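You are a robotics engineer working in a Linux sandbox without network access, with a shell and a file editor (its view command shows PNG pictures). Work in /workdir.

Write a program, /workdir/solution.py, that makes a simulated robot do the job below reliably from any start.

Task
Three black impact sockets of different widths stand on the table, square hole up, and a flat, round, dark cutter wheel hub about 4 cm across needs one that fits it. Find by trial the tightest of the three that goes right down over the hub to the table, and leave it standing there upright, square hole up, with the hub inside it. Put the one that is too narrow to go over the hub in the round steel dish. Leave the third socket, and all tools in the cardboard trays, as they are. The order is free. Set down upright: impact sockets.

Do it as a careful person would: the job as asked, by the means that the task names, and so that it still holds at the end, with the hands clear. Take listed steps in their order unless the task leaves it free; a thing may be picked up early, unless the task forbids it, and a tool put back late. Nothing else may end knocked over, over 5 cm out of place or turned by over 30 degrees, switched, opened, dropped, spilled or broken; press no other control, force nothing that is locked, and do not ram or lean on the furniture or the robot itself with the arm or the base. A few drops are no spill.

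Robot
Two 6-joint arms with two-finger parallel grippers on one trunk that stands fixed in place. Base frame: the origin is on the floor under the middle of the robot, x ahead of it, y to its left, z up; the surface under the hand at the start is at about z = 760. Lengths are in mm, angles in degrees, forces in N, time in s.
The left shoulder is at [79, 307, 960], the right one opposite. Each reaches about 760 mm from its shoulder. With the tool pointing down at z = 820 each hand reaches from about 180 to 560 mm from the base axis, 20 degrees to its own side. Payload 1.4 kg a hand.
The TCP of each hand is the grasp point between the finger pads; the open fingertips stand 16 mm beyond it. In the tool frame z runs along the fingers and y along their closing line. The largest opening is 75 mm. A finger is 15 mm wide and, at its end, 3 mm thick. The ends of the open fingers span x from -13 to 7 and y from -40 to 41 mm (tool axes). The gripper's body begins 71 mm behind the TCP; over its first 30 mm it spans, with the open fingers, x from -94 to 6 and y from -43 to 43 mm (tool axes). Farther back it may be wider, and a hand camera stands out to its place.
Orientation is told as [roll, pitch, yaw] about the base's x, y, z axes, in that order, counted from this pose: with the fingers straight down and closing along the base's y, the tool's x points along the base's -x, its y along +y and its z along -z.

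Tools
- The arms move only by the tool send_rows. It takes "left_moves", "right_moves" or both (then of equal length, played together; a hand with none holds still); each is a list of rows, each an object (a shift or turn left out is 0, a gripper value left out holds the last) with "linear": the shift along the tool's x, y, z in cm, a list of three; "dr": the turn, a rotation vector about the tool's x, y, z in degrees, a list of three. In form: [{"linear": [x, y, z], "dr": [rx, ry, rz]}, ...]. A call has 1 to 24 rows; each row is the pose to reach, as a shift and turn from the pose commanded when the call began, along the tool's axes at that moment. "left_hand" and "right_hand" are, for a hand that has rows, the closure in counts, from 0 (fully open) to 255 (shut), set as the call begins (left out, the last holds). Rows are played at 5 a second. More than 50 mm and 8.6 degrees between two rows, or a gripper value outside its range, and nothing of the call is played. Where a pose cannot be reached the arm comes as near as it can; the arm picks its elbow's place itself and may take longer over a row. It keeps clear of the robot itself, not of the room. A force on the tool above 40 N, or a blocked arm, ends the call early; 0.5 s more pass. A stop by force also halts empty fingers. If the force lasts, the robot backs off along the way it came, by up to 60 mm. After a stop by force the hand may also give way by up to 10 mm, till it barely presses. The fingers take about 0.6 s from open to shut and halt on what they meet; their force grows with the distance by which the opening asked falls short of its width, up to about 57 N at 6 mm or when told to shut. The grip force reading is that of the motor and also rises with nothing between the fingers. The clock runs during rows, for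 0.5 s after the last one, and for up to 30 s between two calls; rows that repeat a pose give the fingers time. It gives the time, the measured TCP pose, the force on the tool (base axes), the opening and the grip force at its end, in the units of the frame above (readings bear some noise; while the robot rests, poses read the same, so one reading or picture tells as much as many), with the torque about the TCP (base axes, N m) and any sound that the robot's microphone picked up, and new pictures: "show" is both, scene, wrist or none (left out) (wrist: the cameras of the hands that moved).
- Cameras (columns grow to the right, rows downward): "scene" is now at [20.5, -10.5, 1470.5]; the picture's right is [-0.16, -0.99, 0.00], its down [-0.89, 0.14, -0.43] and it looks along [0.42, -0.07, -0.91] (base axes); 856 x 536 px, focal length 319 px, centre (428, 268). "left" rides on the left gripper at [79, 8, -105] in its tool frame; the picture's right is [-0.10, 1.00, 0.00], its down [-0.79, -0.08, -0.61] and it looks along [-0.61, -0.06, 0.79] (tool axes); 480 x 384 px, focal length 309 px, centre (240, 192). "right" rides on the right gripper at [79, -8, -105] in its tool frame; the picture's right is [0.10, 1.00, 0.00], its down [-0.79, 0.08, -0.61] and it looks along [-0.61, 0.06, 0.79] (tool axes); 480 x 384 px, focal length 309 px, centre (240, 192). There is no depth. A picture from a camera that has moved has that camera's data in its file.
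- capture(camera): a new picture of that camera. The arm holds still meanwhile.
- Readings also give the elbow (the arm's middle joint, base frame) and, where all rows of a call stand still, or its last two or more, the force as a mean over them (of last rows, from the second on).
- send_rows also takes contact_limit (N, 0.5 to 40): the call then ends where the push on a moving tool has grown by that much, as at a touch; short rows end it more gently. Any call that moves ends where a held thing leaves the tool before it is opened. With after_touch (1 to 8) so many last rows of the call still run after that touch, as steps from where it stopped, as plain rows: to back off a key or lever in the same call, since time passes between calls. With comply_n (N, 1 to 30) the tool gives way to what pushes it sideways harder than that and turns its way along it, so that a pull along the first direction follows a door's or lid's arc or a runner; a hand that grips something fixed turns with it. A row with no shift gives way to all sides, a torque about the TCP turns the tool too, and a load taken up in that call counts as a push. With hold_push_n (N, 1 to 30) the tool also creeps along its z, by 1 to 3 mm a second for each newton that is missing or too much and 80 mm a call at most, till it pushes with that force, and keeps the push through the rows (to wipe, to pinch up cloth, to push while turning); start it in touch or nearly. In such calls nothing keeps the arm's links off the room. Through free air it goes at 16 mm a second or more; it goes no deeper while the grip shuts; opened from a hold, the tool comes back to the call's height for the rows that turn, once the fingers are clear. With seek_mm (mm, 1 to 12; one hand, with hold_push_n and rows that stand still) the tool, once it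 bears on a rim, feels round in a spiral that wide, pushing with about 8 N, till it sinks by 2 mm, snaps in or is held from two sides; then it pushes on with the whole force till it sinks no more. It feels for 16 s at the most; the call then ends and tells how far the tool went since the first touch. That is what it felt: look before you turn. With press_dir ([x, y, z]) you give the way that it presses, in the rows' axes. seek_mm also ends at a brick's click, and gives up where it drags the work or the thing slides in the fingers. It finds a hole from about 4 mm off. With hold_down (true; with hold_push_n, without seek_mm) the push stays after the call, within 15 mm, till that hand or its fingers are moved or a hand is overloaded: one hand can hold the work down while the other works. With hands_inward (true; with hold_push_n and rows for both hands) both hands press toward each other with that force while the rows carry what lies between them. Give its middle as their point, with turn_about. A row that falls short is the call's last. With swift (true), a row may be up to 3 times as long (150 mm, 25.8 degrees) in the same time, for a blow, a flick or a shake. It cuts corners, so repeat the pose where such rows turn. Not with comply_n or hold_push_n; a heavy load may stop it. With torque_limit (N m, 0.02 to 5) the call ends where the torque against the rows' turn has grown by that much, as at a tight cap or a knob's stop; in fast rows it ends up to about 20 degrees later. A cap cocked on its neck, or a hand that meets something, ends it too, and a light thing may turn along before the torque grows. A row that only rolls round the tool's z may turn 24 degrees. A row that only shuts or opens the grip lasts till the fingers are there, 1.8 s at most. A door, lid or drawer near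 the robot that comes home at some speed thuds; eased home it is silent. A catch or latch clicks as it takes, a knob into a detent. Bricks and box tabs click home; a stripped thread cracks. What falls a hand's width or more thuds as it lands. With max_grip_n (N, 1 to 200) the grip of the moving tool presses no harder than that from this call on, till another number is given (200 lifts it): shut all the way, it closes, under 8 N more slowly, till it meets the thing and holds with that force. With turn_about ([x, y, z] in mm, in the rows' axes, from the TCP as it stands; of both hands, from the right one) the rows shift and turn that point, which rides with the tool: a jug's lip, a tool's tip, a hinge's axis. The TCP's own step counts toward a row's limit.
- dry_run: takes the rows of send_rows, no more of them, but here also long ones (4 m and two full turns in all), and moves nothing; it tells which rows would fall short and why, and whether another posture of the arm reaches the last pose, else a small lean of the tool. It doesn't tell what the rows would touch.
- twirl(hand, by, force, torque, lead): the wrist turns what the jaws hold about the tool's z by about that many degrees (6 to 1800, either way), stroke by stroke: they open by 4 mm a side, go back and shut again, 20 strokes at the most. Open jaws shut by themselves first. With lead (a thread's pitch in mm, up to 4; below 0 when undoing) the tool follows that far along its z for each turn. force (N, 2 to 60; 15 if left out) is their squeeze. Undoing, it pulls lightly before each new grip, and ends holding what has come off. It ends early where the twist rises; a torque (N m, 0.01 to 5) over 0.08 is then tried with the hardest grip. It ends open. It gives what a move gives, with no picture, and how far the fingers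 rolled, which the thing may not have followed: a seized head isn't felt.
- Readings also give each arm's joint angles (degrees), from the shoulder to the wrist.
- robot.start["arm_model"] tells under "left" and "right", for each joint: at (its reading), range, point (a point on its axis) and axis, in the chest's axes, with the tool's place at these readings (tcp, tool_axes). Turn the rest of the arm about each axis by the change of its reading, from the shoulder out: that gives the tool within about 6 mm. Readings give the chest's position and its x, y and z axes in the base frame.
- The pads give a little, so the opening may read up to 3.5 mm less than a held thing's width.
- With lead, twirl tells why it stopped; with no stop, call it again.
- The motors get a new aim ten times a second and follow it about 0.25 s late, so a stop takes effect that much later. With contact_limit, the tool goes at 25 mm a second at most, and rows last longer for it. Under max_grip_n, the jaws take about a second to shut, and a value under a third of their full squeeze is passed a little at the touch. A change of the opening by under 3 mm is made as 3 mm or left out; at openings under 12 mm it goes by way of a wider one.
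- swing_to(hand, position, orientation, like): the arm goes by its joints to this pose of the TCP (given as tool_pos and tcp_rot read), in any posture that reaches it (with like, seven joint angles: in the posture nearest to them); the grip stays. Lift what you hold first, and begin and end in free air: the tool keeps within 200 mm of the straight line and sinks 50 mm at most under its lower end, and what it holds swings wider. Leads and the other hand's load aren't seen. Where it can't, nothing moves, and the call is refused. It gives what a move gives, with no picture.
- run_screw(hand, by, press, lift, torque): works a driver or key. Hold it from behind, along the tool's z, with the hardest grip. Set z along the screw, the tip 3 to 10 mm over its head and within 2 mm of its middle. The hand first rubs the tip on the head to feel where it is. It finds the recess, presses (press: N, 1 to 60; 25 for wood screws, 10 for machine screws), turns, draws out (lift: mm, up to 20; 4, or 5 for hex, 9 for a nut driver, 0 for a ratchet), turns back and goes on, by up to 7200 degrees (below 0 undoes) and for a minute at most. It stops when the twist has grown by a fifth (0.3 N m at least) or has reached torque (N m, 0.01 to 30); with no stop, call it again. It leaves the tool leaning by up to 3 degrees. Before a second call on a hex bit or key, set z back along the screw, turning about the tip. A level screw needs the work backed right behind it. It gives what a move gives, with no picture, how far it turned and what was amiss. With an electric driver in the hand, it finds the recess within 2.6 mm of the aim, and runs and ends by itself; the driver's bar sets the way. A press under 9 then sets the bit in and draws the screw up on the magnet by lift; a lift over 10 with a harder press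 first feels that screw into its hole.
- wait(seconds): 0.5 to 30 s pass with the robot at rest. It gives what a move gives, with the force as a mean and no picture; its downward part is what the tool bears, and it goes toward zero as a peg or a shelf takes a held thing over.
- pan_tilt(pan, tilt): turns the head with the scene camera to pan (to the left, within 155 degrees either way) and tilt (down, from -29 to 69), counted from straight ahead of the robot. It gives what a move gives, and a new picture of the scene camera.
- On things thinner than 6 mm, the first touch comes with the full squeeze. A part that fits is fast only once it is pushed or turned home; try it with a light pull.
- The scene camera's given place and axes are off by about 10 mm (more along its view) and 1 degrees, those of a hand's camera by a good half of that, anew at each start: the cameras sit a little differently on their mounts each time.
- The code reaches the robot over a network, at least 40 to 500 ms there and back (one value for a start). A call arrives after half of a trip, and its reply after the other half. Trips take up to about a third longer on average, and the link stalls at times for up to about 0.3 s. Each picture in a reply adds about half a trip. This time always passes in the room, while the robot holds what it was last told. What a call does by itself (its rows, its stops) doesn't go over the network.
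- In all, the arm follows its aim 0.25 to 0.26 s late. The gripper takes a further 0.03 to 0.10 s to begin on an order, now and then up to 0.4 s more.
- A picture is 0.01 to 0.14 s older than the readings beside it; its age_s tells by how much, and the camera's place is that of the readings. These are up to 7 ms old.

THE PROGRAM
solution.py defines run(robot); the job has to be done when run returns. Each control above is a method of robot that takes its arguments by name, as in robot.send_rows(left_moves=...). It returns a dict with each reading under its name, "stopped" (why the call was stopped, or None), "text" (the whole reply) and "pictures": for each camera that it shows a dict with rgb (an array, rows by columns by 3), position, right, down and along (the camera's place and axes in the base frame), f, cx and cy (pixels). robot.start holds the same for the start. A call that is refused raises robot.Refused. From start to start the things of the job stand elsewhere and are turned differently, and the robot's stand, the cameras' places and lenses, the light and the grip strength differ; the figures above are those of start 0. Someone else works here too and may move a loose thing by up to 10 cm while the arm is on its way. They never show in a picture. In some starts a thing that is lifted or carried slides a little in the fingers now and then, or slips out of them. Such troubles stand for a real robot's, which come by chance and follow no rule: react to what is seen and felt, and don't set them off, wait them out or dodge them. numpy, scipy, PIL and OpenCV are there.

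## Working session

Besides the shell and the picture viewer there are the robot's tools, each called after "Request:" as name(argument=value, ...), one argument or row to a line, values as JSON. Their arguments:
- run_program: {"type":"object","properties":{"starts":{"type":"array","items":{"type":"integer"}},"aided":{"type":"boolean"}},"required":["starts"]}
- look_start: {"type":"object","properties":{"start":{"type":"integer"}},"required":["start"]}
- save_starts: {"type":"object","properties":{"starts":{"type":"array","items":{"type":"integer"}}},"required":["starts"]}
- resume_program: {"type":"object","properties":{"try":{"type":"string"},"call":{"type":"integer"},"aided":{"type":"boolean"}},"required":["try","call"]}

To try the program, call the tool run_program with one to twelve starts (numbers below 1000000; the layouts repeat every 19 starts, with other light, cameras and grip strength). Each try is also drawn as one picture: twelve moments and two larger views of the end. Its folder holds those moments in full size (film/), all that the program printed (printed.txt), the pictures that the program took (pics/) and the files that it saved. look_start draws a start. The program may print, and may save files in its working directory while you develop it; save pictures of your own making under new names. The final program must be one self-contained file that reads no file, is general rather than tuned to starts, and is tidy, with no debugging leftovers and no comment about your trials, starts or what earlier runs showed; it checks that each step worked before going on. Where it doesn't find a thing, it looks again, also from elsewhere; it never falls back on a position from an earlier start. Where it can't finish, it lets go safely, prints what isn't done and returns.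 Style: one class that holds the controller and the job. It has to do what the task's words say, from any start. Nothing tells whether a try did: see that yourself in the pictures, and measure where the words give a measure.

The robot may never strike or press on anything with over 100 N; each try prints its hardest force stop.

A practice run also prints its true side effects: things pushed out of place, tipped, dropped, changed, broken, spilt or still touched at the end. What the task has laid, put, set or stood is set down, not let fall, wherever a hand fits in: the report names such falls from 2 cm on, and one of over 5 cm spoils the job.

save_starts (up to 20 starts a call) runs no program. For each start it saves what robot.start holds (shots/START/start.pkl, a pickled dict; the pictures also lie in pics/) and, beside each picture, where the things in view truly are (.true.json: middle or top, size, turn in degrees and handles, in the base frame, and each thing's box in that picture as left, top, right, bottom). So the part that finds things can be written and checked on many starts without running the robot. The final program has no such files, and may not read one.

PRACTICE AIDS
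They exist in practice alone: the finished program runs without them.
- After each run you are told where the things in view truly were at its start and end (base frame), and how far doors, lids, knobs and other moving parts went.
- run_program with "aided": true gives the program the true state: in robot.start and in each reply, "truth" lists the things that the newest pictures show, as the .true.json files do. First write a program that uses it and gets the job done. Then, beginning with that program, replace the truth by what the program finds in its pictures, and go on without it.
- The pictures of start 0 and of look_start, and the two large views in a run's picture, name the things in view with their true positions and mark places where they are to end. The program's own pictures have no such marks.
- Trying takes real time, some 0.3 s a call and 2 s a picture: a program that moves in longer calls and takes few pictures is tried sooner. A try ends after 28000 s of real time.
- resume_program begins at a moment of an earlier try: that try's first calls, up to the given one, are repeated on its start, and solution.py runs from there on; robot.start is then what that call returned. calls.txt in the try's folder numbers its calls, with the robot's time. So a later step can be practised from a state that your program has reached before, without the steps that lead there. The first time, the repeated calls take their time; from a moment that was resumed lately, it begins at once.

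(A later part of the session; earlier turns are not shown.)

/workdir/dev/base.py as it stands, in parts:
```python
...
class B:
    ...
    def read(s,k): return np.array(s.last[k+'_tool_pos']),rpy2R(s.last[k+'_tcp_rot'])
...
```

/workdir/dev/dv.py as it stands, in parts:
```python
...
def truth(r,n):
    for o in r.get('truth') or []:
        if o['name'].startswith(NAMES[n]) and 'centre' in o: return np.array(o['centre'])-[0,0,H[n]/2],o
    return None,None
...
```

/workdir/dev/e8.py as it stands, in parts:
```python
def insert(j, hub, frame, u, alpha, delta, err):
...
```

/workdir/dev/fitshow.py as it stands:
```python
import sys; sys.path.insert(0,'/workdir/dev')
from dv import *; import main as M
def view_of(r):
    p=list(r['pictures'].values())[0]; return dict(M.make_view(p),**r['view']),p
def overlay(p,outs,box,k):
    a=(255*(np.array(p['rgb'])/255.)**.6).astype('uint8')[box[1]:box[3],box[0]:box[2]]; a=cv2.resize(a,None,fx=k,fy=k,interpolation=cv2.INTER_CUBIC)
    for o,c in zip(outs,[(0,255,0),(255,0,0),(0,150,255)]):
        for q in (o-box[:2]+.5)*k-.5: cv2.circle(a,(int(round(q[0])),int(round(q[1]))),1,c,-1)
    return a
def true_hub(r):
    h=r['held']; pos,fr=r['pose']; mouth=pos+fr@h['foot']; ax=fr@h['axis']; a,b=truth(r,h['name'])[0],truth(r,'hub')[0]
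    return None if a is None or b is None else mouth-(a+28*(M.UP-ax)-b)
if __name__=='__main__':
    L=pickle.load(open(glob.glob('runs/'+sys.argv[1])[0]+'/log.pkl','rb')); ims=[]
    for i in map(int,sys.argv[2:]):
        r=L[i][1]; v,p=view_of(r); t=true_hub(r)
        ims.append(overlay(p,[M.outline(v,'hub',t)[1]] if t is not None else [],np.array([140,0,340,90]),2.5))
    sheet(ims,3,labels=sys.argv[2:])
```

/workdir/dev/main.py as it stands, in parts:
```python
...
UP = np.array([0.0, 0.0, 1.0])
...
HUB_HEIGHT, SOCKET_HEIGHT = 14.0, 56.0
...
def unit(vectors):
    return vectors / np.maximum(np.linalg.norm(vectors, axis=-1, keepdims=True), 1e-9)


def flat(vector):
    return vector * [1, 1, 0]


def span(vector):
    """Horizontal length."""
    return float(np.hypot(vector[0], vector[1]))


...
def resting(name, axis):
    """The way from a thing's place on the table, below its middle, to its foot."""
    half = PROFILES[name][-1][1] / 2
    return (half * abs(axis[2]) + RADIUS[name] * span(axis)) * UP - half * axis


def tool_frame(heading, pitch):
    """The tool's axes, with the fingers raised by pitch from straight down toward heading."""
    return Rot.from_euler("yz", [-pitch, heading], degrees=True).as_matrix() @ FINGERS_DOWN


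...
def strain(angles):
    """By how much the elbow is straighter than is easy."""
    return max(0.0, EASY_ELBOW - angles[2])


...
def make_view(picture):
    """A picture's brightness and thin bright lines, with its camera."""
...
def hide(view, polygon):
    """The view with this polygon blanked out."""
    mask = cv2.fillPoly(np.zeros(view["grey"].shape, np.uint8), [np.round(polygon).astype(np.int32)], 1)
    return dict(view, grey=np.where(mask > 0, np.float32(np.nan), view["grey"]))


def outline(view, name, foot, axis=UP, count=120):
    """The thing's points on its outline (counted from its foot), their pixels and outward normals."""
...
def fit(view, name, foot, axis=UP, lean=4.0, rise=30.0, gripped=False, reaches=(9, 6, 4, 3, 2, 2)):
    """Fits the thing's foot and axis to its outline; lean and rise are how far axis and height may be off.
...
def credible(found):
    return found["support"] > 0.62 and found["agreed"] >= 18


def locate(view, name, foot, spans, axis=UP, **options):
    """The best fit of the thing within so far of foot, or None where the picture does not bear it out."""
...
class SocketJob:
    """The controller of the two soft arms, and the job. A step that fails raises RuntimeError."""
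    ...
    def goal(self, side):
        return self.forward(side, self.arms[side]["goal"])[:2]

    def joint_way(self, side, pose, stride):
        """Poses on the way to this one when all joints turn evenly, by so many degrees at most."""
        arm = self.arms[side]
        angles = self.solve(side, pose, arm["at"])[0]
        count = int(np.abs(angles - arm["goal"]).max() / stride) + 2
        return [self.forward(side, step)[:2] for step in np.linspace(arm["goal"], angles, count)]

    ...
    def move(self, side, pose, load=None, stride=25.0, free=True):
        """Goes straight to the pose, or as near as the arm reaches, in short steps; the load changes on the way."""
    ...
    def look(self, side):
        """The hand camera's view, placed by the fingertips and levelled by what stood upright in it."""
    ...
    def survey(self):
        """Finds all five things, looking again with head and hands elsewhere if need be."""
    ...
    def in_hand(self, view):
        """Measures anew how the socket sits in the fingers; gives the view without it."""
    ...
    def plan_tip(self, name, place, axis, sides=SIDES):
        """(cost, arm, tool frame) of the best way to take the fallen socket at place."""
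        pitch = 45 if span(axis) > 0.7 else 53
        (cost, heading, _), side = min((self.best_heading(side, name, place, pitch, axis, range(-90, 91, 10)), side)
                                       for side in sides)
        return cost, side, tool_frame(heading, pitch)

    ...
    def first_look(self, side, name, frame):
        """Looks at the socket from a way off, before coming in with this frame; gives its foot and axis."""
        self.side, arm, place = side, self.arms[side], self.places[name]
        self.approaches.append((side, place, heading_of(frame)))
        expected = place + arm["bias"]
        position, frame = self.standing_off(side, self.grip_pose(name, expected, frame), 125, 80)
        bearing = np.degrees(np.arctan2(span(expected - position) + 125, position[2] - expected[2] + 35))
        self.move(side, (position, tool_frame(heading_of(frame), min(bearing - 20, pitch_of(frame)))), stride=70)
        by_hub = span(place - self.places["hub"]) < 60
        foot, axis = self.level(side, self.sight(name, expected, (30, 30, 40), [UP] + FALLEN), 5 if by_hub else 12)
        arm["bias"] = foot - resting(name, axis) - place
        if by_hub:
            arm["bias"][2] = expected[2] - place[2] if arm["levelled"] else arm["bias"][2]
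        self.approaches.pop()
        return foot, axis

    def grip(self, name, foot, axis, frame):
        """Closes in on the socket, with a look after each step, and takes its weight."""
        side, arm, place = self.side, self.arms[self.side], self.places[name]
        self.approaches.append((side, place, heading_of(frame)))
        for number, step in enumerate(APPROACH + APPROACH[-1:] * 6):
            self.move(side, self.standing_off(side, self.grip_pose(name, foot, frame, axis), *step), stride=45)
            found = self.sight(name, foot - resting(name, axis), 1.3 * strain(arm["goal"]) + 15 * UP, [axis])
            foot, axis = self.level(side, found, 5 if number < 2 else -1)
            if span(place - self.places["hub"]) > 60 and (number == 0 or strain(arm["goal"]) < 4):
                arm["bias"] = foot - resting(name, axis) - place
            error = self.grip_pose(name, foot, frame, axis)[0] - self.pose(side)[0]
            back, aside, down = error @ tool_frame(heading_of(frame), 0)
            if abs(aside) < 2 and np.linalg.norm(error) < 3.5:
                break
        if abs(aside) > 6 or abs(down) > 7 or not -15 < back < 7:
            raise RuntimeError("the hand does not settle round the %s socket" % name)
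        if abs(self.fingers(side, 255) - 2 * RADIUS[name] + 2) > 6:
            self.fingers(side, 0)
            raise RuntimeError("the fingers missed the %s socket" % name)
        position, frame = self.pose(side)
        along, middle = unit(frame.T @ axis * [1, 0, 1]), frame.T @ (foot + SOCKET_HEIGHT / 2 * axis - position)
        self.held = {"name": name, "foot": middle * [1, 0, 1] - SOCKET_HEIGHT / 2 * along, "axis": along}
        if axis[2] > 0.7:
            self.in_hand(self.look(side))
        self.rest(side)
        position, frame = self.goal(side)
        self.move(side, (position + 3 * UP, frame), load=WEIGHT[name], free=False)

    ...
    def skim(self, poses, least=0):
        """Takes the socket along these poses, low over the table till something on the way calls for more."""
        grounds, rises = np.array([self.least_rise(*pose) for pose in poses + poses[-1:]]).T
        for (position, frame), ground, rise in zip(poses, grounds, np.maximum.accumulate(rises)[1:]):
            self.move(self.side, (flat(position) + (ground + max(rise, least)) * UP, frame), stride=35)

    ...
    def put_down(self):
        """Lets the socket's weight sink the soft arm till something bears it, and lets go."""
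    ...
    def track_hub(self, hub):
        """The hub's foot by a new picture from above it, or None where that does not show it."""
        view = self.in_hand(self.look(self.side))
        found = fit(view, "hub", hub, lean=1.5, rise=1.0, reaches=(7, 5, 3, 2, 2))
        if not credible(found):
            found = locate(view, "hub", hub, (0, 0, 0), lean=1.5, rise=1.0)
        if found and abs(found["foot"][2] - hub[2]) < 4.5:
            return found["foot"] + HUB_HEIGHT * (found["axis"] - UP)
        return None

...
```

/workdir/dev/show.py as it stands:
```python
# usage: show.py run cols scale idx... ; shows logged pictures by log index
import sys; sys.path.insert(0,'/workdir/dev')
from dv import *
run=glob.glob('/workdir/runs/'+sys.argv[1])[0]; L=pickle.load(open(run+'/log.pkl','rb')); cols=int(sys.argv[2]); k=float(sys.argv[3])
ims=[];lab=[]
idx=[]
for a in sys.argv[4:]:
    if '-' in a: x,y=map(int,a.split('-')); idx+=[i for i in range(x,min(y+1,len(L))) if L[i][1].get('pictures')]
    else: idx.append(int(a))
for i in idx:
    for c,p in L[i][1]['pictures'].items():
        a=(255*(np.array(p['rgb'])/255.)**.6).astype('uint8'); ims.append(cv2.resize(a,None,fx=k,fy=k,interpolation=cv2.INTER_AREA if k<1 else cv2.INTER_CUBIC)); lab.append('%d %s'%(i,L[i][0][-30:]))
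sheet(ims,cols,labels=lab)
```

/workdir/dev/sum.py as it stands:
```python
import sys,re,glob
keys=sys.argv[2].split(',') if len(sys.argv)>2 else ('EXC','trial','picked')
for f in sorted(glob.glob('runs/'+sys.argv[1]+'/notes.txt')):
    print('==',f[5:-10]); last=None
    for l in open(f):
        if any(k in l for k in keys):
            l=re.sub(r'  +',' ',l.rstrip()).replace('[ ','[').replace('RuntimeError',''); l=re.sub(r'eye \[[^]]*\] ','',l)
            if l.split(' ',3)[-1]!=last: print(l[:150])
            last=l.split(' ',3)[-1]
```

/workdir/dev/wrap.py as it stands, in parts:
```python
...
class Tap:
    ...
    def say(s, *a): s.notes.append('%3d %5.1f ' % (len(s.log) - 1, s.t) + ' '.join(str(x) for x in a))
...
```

```bash
cd /workdir; python dev/sum.py '031*' 'first,plan,EXC,gripped,stood,trial,put down' | head -40 | cut -c1-200; (cat dev/main.py dev/wrap.py; echo "ORIG='023_start46'; ROUNDS=8; STATE={'dished':True,'too_narrow':True}") > solution.py
```

```text
== 031_start14
 4 72.2 plan right pitch 55 [51, 35, 9]
 13 84.0 first right narrow axis [0.0 0.0 -100.0] bias [-20.3 3.1 16.4] true [617.0 34.0 760.0] 180
 34 109.4 first right narrow axis [-0.0 0.0 -100.0] bias [-21.9 3.1 20.2] true [617.0 34.0 760.0] 180
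 50 130.5 gripped right head 51 axis [79.4 0.0 60.8] w 48.2 q3 68
 78 160.8 put down [484.0 -161.1 822.1] [6.2 51.5 72.0 62.0 72.2 81.6]
 89 173.0 plan right pitch 44 [-36, 35, 9]
 98 190.7 first right narrow axis [-22.5 97.3 -5.2] bias [-12.6 8.9 13.0] true [487.0 -123.0 756.0] 92
117 214.8 first left narrow axis [-20.6 97.7 -5.2] bias [-14.8 -20.9 -3.3] true [487.0 -123.0 756.0] 92
133 235.8 gripped left head -73 axis [73.7 0.0 -67.6] w 48.4 q3 68
153 258.5 put down [435.1 -100.1 833.0] [61.6 65.2 53.5 55.4 129.8 -102.0]
178 285.0 plan right pitch 44 [29, 35, 9]
186 295.7 first right narrow axis [-0.0 -0.0 100.0] bias [-15.9 0.9 14.6] true [473.0 -83.0 760.0] 0
186 295.7 plan right pitch 44 [29, 35, 9]
204 315.9 gripped right head 29 axis [-72.5 -2.1 -68.8] w 44.2 q3 124
207 321.4 EXC /try_on_hub/find_hub/carry/lift/move/swing ('the socket left the fingers')
218 333.6 plan right pitch 44 [9, 35, 9]
226 344.6 first right narrow axis [0.0 -0.0 100.0] bias [-23.1 3.8 16.4] true [478.0 -82.0 760.0] 0
226 344.6 plan right pitch 44 [9, 35, 9]
244 364.5 gripped right head 9 axis [-70.9 -0.1 -70.5] w 47.9 q3 120
283 401.6 trial False [9.6 8.5 20.2] true [518.0 12.0 776.0] 5 hub [500.0 0.0 760.0]
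320 440.7 stood True aim [503.7 -243.5 795.7] true {'middle': ([540.0, 120.0, 760.0], 0), 'narrow': ([508.0, -245.0, 774.0], 0)}
330 451.7 plan left pitch 44 [-18, -32]
337 460.9 first left middle axis [0.0 0.0 100.0] bias [-9.9 -14.8 -6.4] true [540.0 120.0 760.0] 0
337 460.9 plan left pitch 44 [-18, -32]
356 481.6 gripped left head -18 axis [-69.4 0.1 -72.0] w 58.0 q3 102
365 492.2 EXC /try_on_hub/find_hub/carry/skim/move/swing ('the socket left the fingers')
375 503.3 plan right pitch 44 [39, 35]
384 514.7 first right middle axis [-0.0 0.0 100.0] bias [-22.1 7.9 20.2] true [514.0 62.0 760.0] 0
384 514.7 plan right pitch 44 [39, 35]
403 535.5 gripped right head 39 axis [-68.8 -0.3 -72.5] w 58.5 q3 86
411 545.6 EXC /try_on_hub/find_hub/carry/skim/move/swing ('the socket left the fingers')
423 558.8 plan right pitch 55 [18, 34]
433 571.2 first right middle axis [0.0 -0.0 100.0] bias [-24.5 10.1 23.5] true [509.0 43.0 760.0] 0
433 571.2 plan right pitch 55 [18, 34]
452 592.1 gripped right head 18 axis [-82.2 0.3 -56.9] w 56.0 q3 102
479 617.9 trial False [5.4 3.7 10.2] true [506.0 -9.0 772.0] 5 hub [504.0 -5.0 760.0]
501 639.1 trial True [1.4 0.8 5.3] true [503.0 -10.0 768.0] 5 hub [503.0 -8.0 760.0]
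511 650.6 stood True aim [497.0 7.6 793.2] true {'middle': ([501.0, -10.0, 760.0], 0), 'narrow': ([508.0, -245.0, 774.0], 0)}
```

Request:
resume_program(
  try="023_start46",
  call=220,
  aided=true,
)

```text
start 46: the program ran to its end; ended at 406 s after 240 calls; force stops 0; side effects: none; picture: runs/032_start46/film.png
truly, at the start (base frame, mm): large impact socket middle [690.0, 70.0, 788.0], turned -90.0 degrees; cutter wheel hub middle [650.0, -50.0, 767.0], turned -90.0 degrees; loose impact socket middle [710.0, -150.0, 788.0], turned -90.0 degrees; dish top [660.0, -300.0, 774.0], turned -90.0 degrees; giant impact socket middle [650.0, 220.0, 802.0], turned -90.0 degrees; steel parts dish middle [660.0, -300.0, 781.0], turned -90.0 degrees
truly, at the end (base frame, mm): large impact socket middle [670.0, -79.0, 788.0], turned -131.0 degrees; cutter wheel hub middle [671.0, -78.0, 767.0], turned -74.0 degrees; loose impact socket middle [657.0, -301.0, 802.0], turned -100.0 degrees; dish top [660.0, -300.0, 774.0], turned -90.0 degrees; giant impact socket middle [650.0, 220.0, 802.0], turned -90.0 degrees; steel flat bar middle [600.0, -620.0, 764.0], turned -90.0 degrees; steel parts dish middle [660.0, -300.0, 781.0], turned -90.0 degrees
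truly, parts that move: pliers handle turns from 0 (shut) to 32 (open) degrees: 1.2 at the start, 1.2 to 1.2 on the way, 1.2 at the end; vice screw bar turns from 0 (shut) to 200 (open) degrees: 0 at the start, 0 to 0 on the way, 0 at the end; vice jaw slides from 0 (shut) to 80 (open) mm: 0 at the start, 0 to 0 on the way, 0 at the end
Starting over: the middle socket is not where it was
Starting over: there is no free place for the socket
Done: the narrowest socket stands in the dish, the next one over the hub.
```

```bash
cd /workdir; python dev/sum.py '032*' 'survey,first,plan,EXC,gripped,stood,trial,put down' | head -40 | cut -c1-200; (cat dev/main.py dev/wrap.py; echo "ORIG='023_start49'; ROUNDS=8; STATE={'dished':True,'too_narrow':True}") > solution.py
```

```text
== 032_start46
 4 195.0 survey {'dish': [3.0, 2.0, 0.0], 'wide': [9.0, 2.0, 0.0], 'middle': [11.0, 0.0, -8.0], 'narrow': [4.0, 1.0, -0.0], 'hub': [-16.0, 28.0, 0.0]}
 4 195.0 plan right pitch 55 [32, 23]
 13 209.0 first right middle axis [-16.5 36.0 91.8] bias [-8.6 -0.8 -24.3] true [656.0 -57.0 768.0] 20
 13 209.0 plan right pitch 55 [32, 23]
 17 215.1 EXC /pick/grip ('the middle socket is not where it was')
 27 223.9 survey {'dish': [3.0, 2.0, 0.0], 'wide': [9.0, 2.0, 0.0], 'middle': [11.0, 0.0, -8.0], 'narrow': [4.0, 1.0, -0.0], 'hub': [-16.0, 28.0, 0.0]
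 27 223.9 plan right pitch 55 [52, 13]
 36 238.0 first right middle axis [-25.5 14.7 95.6] bias [-10.4 2.1 -26.6] true [656.0 -57.0 768.0] 20
 36 238.0 plan right pitch 55 [52, 13]
 56 258.2 gripped right head 52 axis [-87.4 26.8 -40.6] w 56.2 q3 51
 83 279.1 stood False aim [630.1 31.0 733.4] true {'middle': ([619.0, 35.0, 763.0], 6), 'narrow': ([657.0, -301.0, 774.0], 0)}
109 298.5 stood False aim [629.7 90.4 733.4] true {'middle': ([619.0, 91.0, 762.0], 5), 'narrow': ([657.0, -301.0, 774.0], 0)}
141 323.3 stood False aim [631.4 -132.4 733.4] true {'middle': ([623.0, -129.0, 763.0], 7), 'narrow': ([657.0, -301.0, 774.0], 0)}
141 323.3 EXC /set_aside ('there is no free place for the socket')
148 329.8 put down [594.0 -145.3 830.7] [15.7 40.5 113.1 -39.8 88.8 1.5]
160 340.1 survey {'dish': [3.0, 2.0, 0.0], 'wide': [9.0, 2.0, 0.0], 'middle': [5.0, 1.0, 0.0], 'narrow': [4.0, 1.0, -0.0], 'hub': [5.0, 1.0, 0.0]}
160 340.1 plan right pitch 44 [17, 20]
168 349.0 first right middle axis [0.0 0.0 100.0] bias [4.3 5.4 -14.2] true [622.0 -133.0 760.0] 0
168 349.0 plan right pitch 55 [17, 20]
187 364.4 gripped right head 17 axis [-82.0 -0.9 -57.2] w 56.2 q3 84
219 387.1 trial True [3.7 0.4 7.0] true [671.0 -78.0 766.0] 0 hub [671.0 -78.0 760.0]
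230 397.1 stood True aim [686.7 -78.4 748.5] true {'middle': ([670.0, -79.0, 760.0], 0), 'narrow': ([657.0, -301.0, 774.0], 0)}
240 405.7 survey {'dish': [3.0, 2.0, 0.0], 'wide': [9.0, 2.0, 0.0], 'middle': [5.0, 1.0, 0.0], 'narrow': [4.0, 1.0, -0.0], 'hub': [5.0, 1.0, 0.0]}
```

Request:
resume_program(
  try="023_start49",
  call=186,
  aided=true,
)

```text
start 49: the program ran to its end; ended at 290 s after 141 calls; force stops 0; side effects: none; picture: runs/033_start49/film.png
truly, at the start (base frame, mm): large impact socket middle [540.0, 70.0, 788.0], turned -90.0 degrees; cutter wheel hub middle [500.0, -50.0, 767.0], turned -90.0 degrees; loose impact socket middle [560.0, -150.0, 788.0], turned -90.0 degrees; dish top [510.0, -300.0, 774.0], turned -90.0 degrees; giant impact socket middle [500.0, 220.0, 802.0], turned -90.0 degrees; steel parts dish middle [510.0, -300.0, 781.0], turned -90.0 degrees; coin middle [630.0, -240.0, 761.0], turned -90.0 degrees; lot ticket middle [680.0, -330.0, 760.0], turned -90.0 degrees
truly, at the end (base frame, mm): large impact socket middle [528.0, -59.0, 788.0], turned -96.0 degrees; loose impact socket middle [507.0, -299.0, 802.0], turned -96.0 degrees; dish top [510.0, -300.0, 774.0], turned -90.0 degrees; giant impact socket middle [500.0, 220.0, 802.0], turned -90.0 degrees; steel flat bar middle [450.0, -620.0, 764.0], turned -90.0 degrees; steel parts dish middle [510.0, -300.0, 781.0], turned -90.0 degrees; vice jaw middle [375.0, -810.0, 830.0], slid to 0.0 (shut 0.0, open 80.0); vice screw bar middle [301.0, -810.0, 806.0], turned to 0.0 degrees (shut 0.0, open 200.0)
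truly, parts that move: vice jaw slides from 0 (shut) to 80 (open) mm: 0 at the start, 0 to 0 on the way, 0 at the end; vice screw bar turns from 0 (shut) to 200 (open) degrees: 0 at the start, 0 to 0 on the way, 0 at the end; pliers handle turns from 0 (shut) to 32 (open) degrees: 1.2 at the start, 0.8 to 1.2 on the way, 0.8 at the end
Done: the narrowest socket stands in the dish, the next one over the hub.
```

```bash
cd /workdir; python dev/sum.py '033*' 'survey,first,plan,EXC,gripped,stood,trial,put down' | head -40 | cut -c1-200
```

```text
== 033_start49
 4 167.4 survey {'dish': [-8.0, 23.0, 0.0], 'wide': [-7.0, 11.0, 0.0], 'middle': [-8.0, 15.0, -6.0], 'narrow': [-9.0, 22.0, -0.0], 'hub': [-10.0, 16.0
 4 167.4 plan left pitch 44 [-36, -37]
 12 182.1 first left middle axis [-16.9 20.1 96.5] bias [7.7 -29.3 6.4] true [488.0 -24.0 766.0] 14
 12 182.1 plan left pitch 44 [-36, -37]
 31 197.8 gripped left head -36 axis [-47.1 6.2 -88.0] w 58.6 q3 96
 51 214.9 stood True aim [484.3 -1.5 766.4] true {'middle': ([482.0, 3.0, 760.0], 0), 'narrow': ([507.0, -299.0, 774.0], 0)}
 61 224.0 survey {'dish': [-8.0, 23.0, 0.0], 'wide': [-7.0, 11.0, 0.0], 'middle': [-8.0, 13.0, 0.0], 'narrow': [-9.0, 22.0, -0.0], 'hub': [-9.0, 16.0,
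 61 224.0 plan left pitch 44 [-34, -37]
 69 232.9 first left middle axis [0.0 -0.0 100.0] bias [9.6 -24.9 3.1] true [482.0 3.0 760.0] 0
 69 232.9 plan left pitch 44 [-34, -37]
 88 248.7 gripped left head -34 axis [-70.3 2.2 -71.1] w 56.5 q3 105
119 270.9 trial True [0.7 -0.6 3.2] true [528.0 -59.0 764.0] 1 hub [529.0 -59.0 760.0]
129 279.7 stood True aim [531.1 -62.9 770.1] true {'middle': ([528.0, -59.0, 760.0], 0), 'narrow': ([507.0, -299.0, 774.0], 0)}
141 290.2 survey {'dish': [-8.0, 23.0, 0.0], 'wide': [-7.0, 11.0, 0.0], 'middle': [-9.0, 15.0, 0.0], 'narrow': [-9.0, 22.0, -0.0], 'hub': [-10.0, 17.0
```

```bash
cd /workdir; awk '$1>=244 && $1<=283' runs/031_start14/notes.txt | cut -c1-200; awk '$1>=452 && $1<=511' runs/031_start14/notes.txt | cut -c1-200
```

```text
244 364.5 gripped right head 9 axis [-70.9  -0.1 -70.5] w 47.9 q3 120
244 364.5 picked eye [-7.4  7.0  3.9] bend [ 1.2  7.2 -1.2] bias [-19.5  -0.7  22.2] w 47.9 q3 120
247 366.8   inhand [-1.2 -0.4 -1.9] tilt [ 0.7 -0.2] true [480.0 -81.0 773.0] 1 mouth [476.2 -63.4 798.3]
254 373.8   inhand [-1.0 -0.4 -2.0] tilt [-0.1  0.2] true [516.0 -58.0 770.0] 4 mouth [514.2 -44.0 795.2]
254 373.8   hub rel [ 15.0 -54.0   0.2] true [ 16.0 -58.1  -4.0]
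261 380.8   inhand [-1.2 -0.2 -1.6] tilt [-5.8 -3.6] true [499.0 -12.0 781.0] 9 mouth [495.5   8.0 810.0]
261 380.8   hub rel [ -7.7 -16.8  14.4] true [  1.8 -10.3   7.2]
264 383.6   inhand [-1.4 -0.4 -1.5] tilt [-6.8 -4.2] true [504.0   1.0 779.0] 9 mouth [501.2  22.7 809.1]
264 383.6   hub none, true [7.3 3.1 5.3]
267 386.4   inhand [-1.2 -0.4 -1.6] tilt [-6.5 -4.6] true [505.0   2.0 777.0] 9 mouth [501.7  23.7 806.7]
267 386.4   hub none, true [8.2 4.2 3.3]
270 389.1   inhand [-1.1 -0.4 -1.6] tilt [-6.4 -4.6] true [505.0   3.0 777.0] 9 mouth [501.6  23.9 806.3]
270 389.1   hub none, true [8.1 5.2 3.3]
273 391.9   inhand [-1.1 -0.4 -1.6] tilt [-6.4 -4.5] true [505.0   3.0 777.0] 9 mouth [501.6  24.2 806.1]
273 391.9   hub none, true [8.1 5.2 3.3]
276 394.6   inhand [-1.1 -0.3 -1.6] tilt [-6.1 -4.4] true [505.0   3.0 777.0] 8 mouth [501.8  23.9 805.8]
276 394.6   hub none, true [8.0 5.1 3.2]
283 401.6   inhand [-1.2 -0.3 -1.7] tilt [-2.3 -2.1] true [518.0  12.0 776.0] 5 mouth [512.8  33.2 801.7]
283 401.6 trial False [ 9.6  8.5 20.2] true [518.0  12.0 776.0] 5 hub [500.0   0.0 760.0]
452 592.1 gripped right head 18 axis [-82.2   0.3 -56.9] w 56.0 q3 102
452 592.1 picked eye [-7.1  7.0  3.5] bend [ 1.8  7.0 -1.7] bias [-24.5  10.1  23.5] w 56.0 q3 102
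454 593.4   inhand [ 1.7  0.1 -2.6] tilt [-1.0  0.0] true [509.0  44.0 760.0] 0 mouth [500.6  63.2 793.3]
460 599.4   inhand [ 1.6  0.2 -2.4] tilt [-0.1  0.2] true [452.0  40.0 780.0] 3 mouth [445.7  58.6 813.0]
460 599.4   hub rel [-48.1  48.8   1.8] true [-50.0  45.9   6.0]
466 605.4   inhand [ 1.6  0.2 -2.4] tilt [-5.8 -3.7] true [495.0 -10.0 790.0] 7 mouth [489.8   7.0 823.8]
466 605.4   hub rel [-4.1  2.2 16.0] true [-4.1 -2.2 16.2]
469 608.2   inhand [ 1.6  0.2 -2.4] tilt [-5.6 -3.6] true [493.0 -14.0 783.0] 7 mouth [488.7   1.9 815.9]
469 608.2   hub rel [-6.4 -2.8  8.8] true [-6.3 -6.2  9.2]
472 611.0   inhand [ 1.6  0.2 -2.4] tilt [-6.0 -4.0] true [496.0 -14.0 782.0] 8 mouth [492.3   1.9 815.9]
472 611.0   hub rel [-2.9 -2.9  8.7] true [-3.1 -6.0  8.2]
479 617.9   inhand [ 1.6  0.2 -2.4] tilt [-1.3 -1.3] true [506.0  -9.0 772.0] 5 mouth [500.5   8.5 803.3]
479 617.9 trial False [ 5.4  3.7 10.2] true [506.0  -9.0 772.0] 5 hub [504.0  -5.0 760.0]
481 619.6   inhand [ 1.6  0.1 -2.4] tilt [-1.3 -1.4] true [506.0  -9.0 772.0] 5 mouth [500.6   8.5 803.3]
486 624.5   inhand [ 1.6  0.2 -2.4] tilt [0.1 0.1] true [513.0 -52.0 779.0] 5 mouth [510.1 -39.0 810.7]
486 624.5   hub rel [  7.5 -40.7   8.7] true [  8.9 -46.1   5.0]
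491 629.4   inhand [ 1.6  0.2 -2.4] tilt [-5.7 -3.4] true [503.0 -20.0 781.0] 7 mouth [497.7  -1.7 814.2]
491 629.4   hub rel [ 0.8 -8.7  8.4] true [  1.8 -12.3   7.2]
494 632.2   inhand [ 1.5  0.1 -2.3] tilt [-5.3 -3.5] true [498.0 -15.0 779.0] 7 mouth [492.0   3.1 812.6]
494 632.2   hub rel [-3.5 -3.7  5.4] true [-3.4 -7.3  5.2]
501 639.1   inhand [ 1.6  0.1 -2.4] tilt [-0.4 -0.8] true [503.0 -10.0 768.0] 5 mouth [497.0   7.6 798.5]
501 639.1 trial True [1.4 0.8 5.3] true [503.0 -10.0 768.0] 5 hub [503.0  -8.0 760.0]
507 645.0   inhand [ 1.8  0.1 -2.5] tilt [0.3 0.0] true [503.0 -11.0 762.0] 4 mouth [495.3   6.1 789.8]
511 650.6 stood True aim [497.0   7.6 793.2] true {'middle': ([501.0, -10.0, 760.0], 0), 'narrow': ([508.0, -245.0, 774.0], 0)}
```

```bash
cd /workdir; python dev/show.py 031_start14 2 1.3 254 261 264 466; cat dev/trackbench.py | head -50
```

```text
import sys; sys.path.insert(0,'/workdir/dev')
from dv import *; import importlib
M=importlib.import_module(sys.argv[1]); S=pickle.load(open('/tmp/hubs.pkl','rb')); D=[]; none=0
for k,s in enumerate(S):
    if s['kind']=='find_hub': continue
    p=dict(s['pic'],rgb=cv2.imdecode(s['pic']['rgb'],1)); v=dict(M.make_view(p),**s['view']); h=s['held']; pos,fr=s['pose']
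    v=M.hide(v,M.outline(v,h['name'],pos+fr@h['foot'],fr@h['axis'])[1])
    hub=s['hub']+np.random.RandomState(k).randn(3)*[2,2,1]
    f=M.fit(v,'hub',hub,lean=1.5,rise=1.0,reaches=(7,5,3,2,2))
    if not M.credible(f): f=M.locate(v,'hub',hub,(0,0,0),lean=1.5,rise=1.0)
    w=M.unit(M.flat(s['hub']-v['eye'])); B=np.array([w,np.cross(M.UP,w),M.UP])
    if f and abs(f['foot'][2]-hub[2])<4.5: D.append(np.r_[B@(f['foot']+14*(f['axis']-M.UP)-s['hub']),f['support'],f['spread']])
    else: none+=1
print(none,len(D),np.mean(D,0),np.std(D,0),np.abs(D).max(0))
```

View /tmp/m.png

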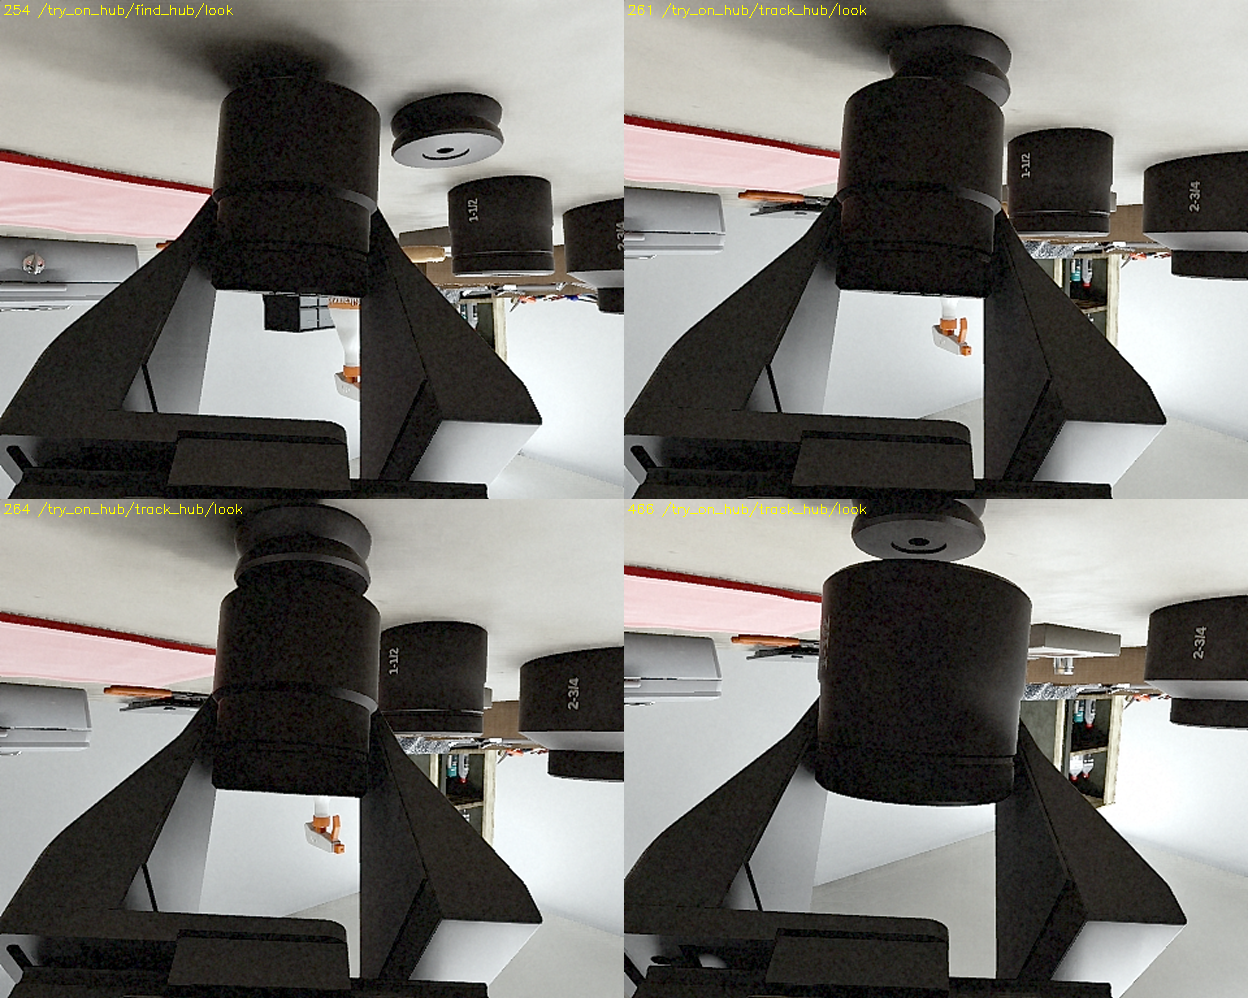

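```bash
cd /workdir; cat dev/hubset.py dev/hubbench.py; ls -la /tmp/hubs.pkl; nproc; df -h /workdir | tail -1; du -sh runs
```

```text
import sys; sys.path.insert(0,'/workdir/dev')
from dv import *; from fitshow import true_hub
out=[]
for run in sorted(glob.glob('/workdir/runs/'+sys.argv[1])):
    try: L=pickle.load(open(run+'/log.pkl','rb'))
    except Exception: continue
    for i,(t,r) in enumerate(L):
        if not (t.endswith('find_hub/look') or t.endswith('track_hub/look')) or 'view' not in r or not r.get('held'): continue
        h=true_hub(r)
        if h is None: continue
        p=list(r['pictures'].values())[0]; p=dict(p,rgb=cv2.imencode('.png',np.array(p['rgb']))[1])
        out.append(dict(run=run[-11:].lstrip('/'),i=i,kind=t.split('/')[-2],pic=p,view=r['view'],hub=h,held=r['held'],pose=r['pose']))
pickle.dump(out,open('/tmp/hubs.pkl','wb')); print(len(out),sum(o['kind']=='find_hub' for o in out))
import sys; sys.path.insert(0,'/workdir/dev')
from dv import *; import importlib
M=importlib.import_module(sys.argv[1]); S=pickle.load(open('/tmp/hubs.pkl','rb')); D=[]
for k,s in enumerate(S):
    if s['kind']!='find_hub': continue
    p=dict(s['pic'],rgb=cv2.imdecode(s['pic']['rgb'],1)); v=dict(M.make_view(p),**s['view']); h=s['held']; pos,fr=s['pose']
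    v=M.hide(v,M.outline(v,h['name'],pos+fr@h['foot'],fr@h['axis'])[1])
    f=M.locate(v,'hub',s['hub']+np.random.RandomState(k).randn(3)*[8,8,4],(30,30,20),lean=2.0)
    w=M.unit(M.flat(s['hub']-v['eye'])); B=np.array([w,np.cross(M.UP,w),M.UP]); el=v['eye'][2]-s['hub'][2]
    if not f or f['spread']>1.5 or f['support']<.7 or np.abs(f['foot']-s['hub']).max()>6: print(s['run'],s['i'],'eye h %.0f'%el,f and (B@(f['foot']-s['hub']),round(f['support'],2),round(f['spread'],2)))
    if f: D.append(np.r_[B@(f['foot']-s['hub']),f['support'],f['spread']])
print(len(D),np.mean(D,0),np.std(D,0))
-rw-r--r-- 1 agent agent 60604069 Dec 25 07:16 /tmp/hubs.pkl
2
/dev/vda        252G  5.6G   76G   7% /
3.9G	runs
```

```bash
cd /workdir; grep -n "def true_hub" -A12 dev/fitshow.py; python dev/hubset.py '0[123]*'; cat > dev/trackbench2.py <<'E'
import sys; sys.path.insert(0,'/workdir/dev')
from dv import *; import main as M, time
S=[s for s in pickle.load(open('/tmp/hubs.pkl','rb')) if s['kind']!='find_hub']
S=S[::int(sys.argv[2])]; sig=np.array(eval(sys.argv[1]))
def old(v,hub):
    f=M.fit(v,'hub',hub,lean=1.5,rise=1.0,reaches=(7,5,3,2,2))
    if not M.credible(f): f=M.locate(v,'hub',hub,(0,0,0),lean=1.5,rise=1.0)
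    return f if f and abs(f['foot'][2]-hub[2])<4.5 else None
def multi(rise,offs,lim,key):
    def g(v,hub):
        ray=(hub-v['eye'])/(hub-v['eye'])[2]
        first=M.fit(v,'hub',hub,lean=1.5,rise=1.0,reaches=(7,5,3,2,2))
        if not M.credible(first): first=M.locate(v,'hub',hub,(0,0,0),lean=1.5,rise=1.0) or first
        ray=(first['foot']-v['eye'])/(first['foot']-v['eye'])[2]
        fs=[first]+[M.fit(v,'hub',first['foot']+o*ray,lean=1.5,rise=rise,reaches=(4,3,2,2)) for o in offs]
        f=max(fs,key=key)
        return f if M.credible(f) and abs(f['foot'][2]-hub[2])<lim else None
    return g
def loc(z,rise,lim):
    def g(v,hub):
        f=M.locate(v,'hub',hub,(0,0,z),lean=1.5,rise=rise)
        return f if f and abs(f['foot'][2]-hub[2])<lim else None
    return g
A=lambda f:f['agreed']*f['support']**2
Mt=lambda f:f['match']
MA=lambda f:f['match']*f['agreed']
meth={'old':old,'loc 7.5 2':loc(7.5,2,11),'loc 5 4':loc(5,4,11),'multi2 M':multi(2,(-6,-3,0,3,6),11,Mt),'multi2 MA':multi(2,(-6,-3,0,3,6),11,MA),'multi5 MA':multi(5,(-5,0,5),11,MA)}
V=[]
for s in S:
    p=dict(s['pic'],rgb=cv2.imdecode(s['pic']['rgb'],1)); v=dict(M.make_view(p),**s['view']); h=s['held']; pos,fr=s['pose']
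    V.append(M.hide(v,M.outline(v,h['name'],pos+fr@h['foot'],fr@h['axis'])[1]))
for name,g in meth.items():
    D=[];none=0;t=time.time()
    for k,(s,v) in enumerate(zip(S,V)):
        hub=s['hub']+np.random.RandomState(k).randn(3)*sig; f=g(v,hub)
        w=M.unit(M.flat(s['hub']-v['eye'])); B=np.array([w,np.cross(M.UP,w),M.UP])
        if f: D.append(B@(f['foot']+14*(f['axis']-M.UP)-s['hub']))
        else: none+=1
    D=np.array(D); print('%-10s none %d/%d'%(name,none,len(S)),'mean',D.mean(0),'sd',D.std(0),'>4: %d >7: %d'%tuple((np.hypot(D[:,0],D[:,1])>x).sum() for x in(4,7)),'%.2fs'%((time.time()-t)/len(S)))
E
export OMP_NUM_THREADS=1 OPENBLAS_NUM_THREADS=1; python dev/trackbench2.py "[2,2,1]" 2 > /tmp/a.txt & python dev/trackbench2.py "[4,4,3.5]" 2 > /tmp/b.txt; wait; cat /tmp/a.txt /tmp/b.txt
```

```text
10:def true_hub(r):
11-    h=r['held']; pos,fr=r['pose']; mouth=pos+fr@h['foot']; ax=fr@h['axis']; a,b=truth(r,h['name'])[0],truth(r,'hub')[0]
12-    return None if a is None or b is None else mouth-(a+28*(M.UP-ax)-b)
13-if __name__=='__main__':
14-    L=pickle.load(open(glob.glob('runs/'+sys.argv[1])[0]+'/log.pkl','rb')); ims=[]
15-    for i in map(int,sys.argv[2:]):
16-        r=L[i][1]; v,p=view_of(r); t=true_hub(r)
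17-        ims.append(overlay(p,[M.outline(v,'hub',t)[1]] if t is not None else [],np.array([140,0,340,90]),2.5))
18-    sheet(ims,3,labels=sys.argv[2:])
699 458
old        none 1/121 mean [-1.12 -0.12 -0.19] sd [0.86 0.85 0.52] >4: 1 >7: 0 0.01s
loc 7.5 2  none 1/121 mean [-1.04 -0.12 -0.25] sd [0.87 0.86 0.56] >4: 1 >7: 0 0.04s
loc 5 4    none 1/121 mean [-1.1  -0.12 -0.21] sd [0.87 0.86 0.56] >4: 1 >7: 0 0.04s
multi2 M   none 1/121 mean [-1.07 -0.12 -0.23] sd [0.87 0.86 0.61] >4: 1 >7: 0 0.03s
multi2 MA  none 1/121 mean [-1.06 -0.12 -0.24] sd [0.88 0.86 0.6 ] >4: 1 >7: 0 0.03s
multi5 MA  none 1/121 mean [-1.09 -0.12 -0.21] sd [0.88 0.86 0.57] >4: 1 >7: 0 0.02s
old        none 15/121 mean [-0.42 -0.08 -0.16] sd [2.66 0.87 1.43] >4: 10 >7: 5 0.01s
loc 7.5 2  none 1/121 mean [-1.02 -0.12 -0.26] sd [0.87 0.86 0.58] >4: 1 >7: 0 0.04s
loc 5 4    none 1/121 mean [-1.09 -0.12 -0.22] sd [0.88 0.86 0.56] >4: 1 >7: 0 0.04s
multi2 M   none 5/121 mean [-0.62 -0.1  -0.14] sd [2.7  0.85 0.92] >4: 5 >7: 2 0.04s
multi2 MA  none 4/121 mean [-0.6  -0.11 -0.08] sd [2.63 0.84 1.18] >4: 5 >7: 3 0.04s
multi5 MA  none 4/121 mean [-0.78 -0.1   0.02] sd [1.79 0.84 1.32] >4: 5 >7: 2 0.03s
```

```bash
cd /workdir; python - <<'E'
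s=open('dev/main.py').read()
old=s[s.index("        view = self.in_hand(self.look(self.side))\n        found = fit(view, \"hub\""):s.index("            return found[\"foot\"] + HUB_HEIGHT * (found[\"axis\"] - UP)")]
new='''        found = locate(self.in_hand(self.look(self.side)), "hub", hub, (0, 0, 7.5), lean=1.5, rise=2.0)
        if found and abs(found["foot"][2] - hub[2]) < 11:
'''
s=s.replace(old,new)
open('dev/main.py','w').write(s)
E
cat > dev/hubmove.py <<'E'
import sys; sys.path.insert(0,'/workdir/dev')
from dv import *
for run in sorted(glob.glob('runs/'+sys.argv[1])):
    try: L=pickle.load(open(run+'/log.pkl','rb'))
    except Exception: continue
    P=[truth(r,'hub') for t,r in L]; P=[p for p in P if p[0] is not None]
    if P: print(run[5:],'%.0f'%np.linalg.norm(P[-1][0]-P[0][0]),end='; ')
E
python dev/hubmove.py '0[123]*'
```

```text
010_start0 0; 010_start11 3; 010_start2 8; 010_start6 18; 010_start8 0; 010_start9 12; 012_start0 22; 012_start4 14; 013_start0 26; 013_start2 1; 014_start1 11; 014_start10 8; 014_start3 12; 014_start5 9; 014_start6 13; 014_start7 11; 014_start8 0; 014_start9 17; 015_start10 9; 015_start12 9; 015_start13 17; 015_start14 8; 015_start15 0; 015_start16 10; 015_start17 9; 015_start18 11; 015_start21 0; 015_start27 0; 015_start5 6; 015_start8 0; 016_start27 0; 017_start15 3; 017_start21 4; 017_start27 14; 017_start40 0; 017_start46 0; 017_start8 10; 021_start10 0; 022_start10 0; 022_start11 0; 022_start16 0; 022_start3 0; 022_start7 0; 023_start10 7; 023_start14 0; 023_start40 7; 023_start46 35; 023_start47 17; 023_start48 9; 023_start49 29; 023_start50 14; 024_start48 0; 025_start48 1; 026_start14 3; 026_start46 0; 026_start49 13; 027_start46 1; 028_start46 0; 029_start46 0; 030_start46 9; 031_start14 9; 032_start46 35; 033_start49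 31; 
```

```bash
cd /workdir; python - <<'E'
s=open('dev/main.py').read()
s=s.replace('''        arm["bias"] = foot - resting(name, axis) - place
        if by_hub:
            arm["bias"][2] = expected[2] - place[2] if arm["levelled"] else arm["bias"][2]
''','''        arm["bias"] = foot - resting(name, axis) - place
''')
s=s.replace('''            if span(place - self.places["hub"]) > 60 and (number == 0 or strain(arm["goal"]) < 4):''','''            if number == 0 or strain(arm["goal"]) < 4:''')
open('dev/main.py','w').write(s)
E
cat > dev/e15.py <<'E'

# lays a socket down with the turn primitive, then runs the job
_run = SocketJob.run
def _job(self):
    tap = self.robot; self.survey()
    name, where, tips = CASES[int(self.places['hub'][1] > 40)]
    side, fr = self.plan_tip(name, self.places[name], UP, ["right" if name == "narrow" else "left"])[1:]
    foot, axis = self.first_look(side, name, fr)
    self.grip(name, foot, axis, fr)
    spot = self.places["dish"] if where == "dish" else self.places["hub"] + [-20, -110 if side == "right" else 120, 0]
    away = spot - self.arms[side]["points"][0]
    frame = tool_frame(np.degrees(np.arctan2(away[1], away[0])) + tips * 120, -36)
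    self.skim(self.joint_way(side, (spot + self.arms[side]["bias"] + 60 * UP, frame), 8), 30)
    if where == "dish":
        p, f = self.goal(side); self.move(side, (p - 25 * UP, f))
    self.put_down()
    tap.wait(seconds=1.0); tap.capture(camera="scene"); tap.say("lying", tap.truth[name])
    _run(self)
SocketJob.run = _job
ROUNDS = 9
CASES = [("narrow", "dish", 1), ("middle", "table", -1)]
E
cat dev/main.py dev/wrap.py dev/e15.py > solution.py; python dev/slips.py '0[23]*' | tail -30 | cut -c1-200
```

```text
== /026_start14 right 44 /try_on_hub/find_hub/carry/skim/move/swing
   40 true [('narrow', array([ 561.0, -100.0,  770.0]), 1), ('middle', array([540.0, 120.0, 760.0]), 0)]
   41 swing t47.0 [560.5 -85.2 834.4] p53.9 w 47.9 g 56.7 [ 5.6  3.1 -6.0]  
   42 swing t48.0 [546.3 -74.1 833.8] p53.8 w 47.9 g 57.0 [ 6.9  3.7 -8.2]  
   43 swing t49.0 [531.5 -59.6 834.1] p53.9 w 47.9 g 57.5 [ 6.9  3.5 -7.7]  
   44 swing t50.0 [524.1 -41.7 850.3] p56.8 w 48.7 g 0.1 [ 6.0  3.2 -5.4]  
   45 wait t51.5 [532.4 -36.5 869.4] p60.3 w 0.0 g 44.4 [-0.2 -0.6 -1.7]  
   46 send_ t53.9 [532.4 -36.1 869.8] p60.4 w 75.0 g 0.1 [-0.5  0.1 -0.4]  
   47 swing t55.0 [513.8 -47.9 882.4] p60.1 w 75.0 g 0.1 [ 5.4  3.6 -1.6]  
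   48 swing t56.1 [500.6 -58.7 901.7] p60.4 w 75.0 g 0.0 [ 3.9  2.5 -0.9]  
== /030_start46 left 242 /set_aside/carry/skim/move/swing
   238 true [('narrow', array([ 663.0, -300.0,  774.0]), 0), ('middle', array([690.0,  69.0, 767.0]), 1)]
   239 swing t245.9 [696.4  59.5 819.6] p56.6 w 56.6 g 50.3 [-3.6  1.3 -9.3]  
   240 swing t246.8 [678.5  45.9 820.6] p56.6 w 56.6 g 49.9 [ 1.0 -0.1 -7.8]  
   241 swing t247.6 [658.5  32.2 818.9] p56.6 w 56.6 g 49.8 [ 11.7  -4.6 -10.1]  
   242 swing t248.4 [646.1  15.3 827.2] p58.6 w 58.1 g 0.1 [ 0.7 -1.0 -6.2]  
   243 wait t249.7 [667.8   2.6 900.7] p69.2 w 0.0 g 37.7 [ 5.4 -3.0 -2.1]  
   244 send_ t251.8 [669.2   1.9 902.8] p69.8 w 74.9 g 0.1 [ 2.5 -0.3 -1.1]  
   245 swing t252.7 [674.3  83.7 925.3] p64.5 w 74.9 g 0.1 [ 8.3 -2.8 -2.3]  
   246 swing t253.5 [660.2 161.7 945.8] p58.4 w 74.9 g 0.2 [ 9.0 -2.3  0.1]  
== /031_start14 left 363 /try_on_hub/find_hub/carry/skim/move/swing
   359 true [('narrow', array([ 508.0, -245.0,  774.0]), 0), ('middle', array([540.0, 120.0, 771.0]), 1)]
   360 swing t485.4 [548.8 116.7 803.9] p42.9 w 58.0 g 57.1 [ -1.3   0.9 -10.0]  
   361 swing t486.4 [538.7  98.4 803.3] p42.5 w 58.0 g 57.4 [ 7.0 -2.9 -9.3]  
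   362 swing t487.4 [528.7  78.1 803.5] p42.7 w 58.0 g 56.9 [ 6.7 -3.7 -9.1]  
   363 swing t488.5 [522.7  56.3 805.8] p44.0 w 59.4 g 0.1 [-2.4  1.8 -1.2]  
   364 wait t490.0 [544.5  44.7 835.0] p50.6 w 0.0 g 43.3 [ 1.1 -2.1 -1.6]  
   365 send_ t492.2 [544.8  44.8 835.5] p50.7 w 75.0 g 0.0 [ 0.6 -0.5 -2.7]  
   366 swing t493.3 [528.7  54.8 870.0] p51.4 w 75.0 g 0.0 [ 4.6 -2.5 -0.9]  
   367 swing t494.4 [510.5  65.0 899.8] p50.7 w 75.0 g 0.0 [ 4.6 -3.3 -1.2]  
```

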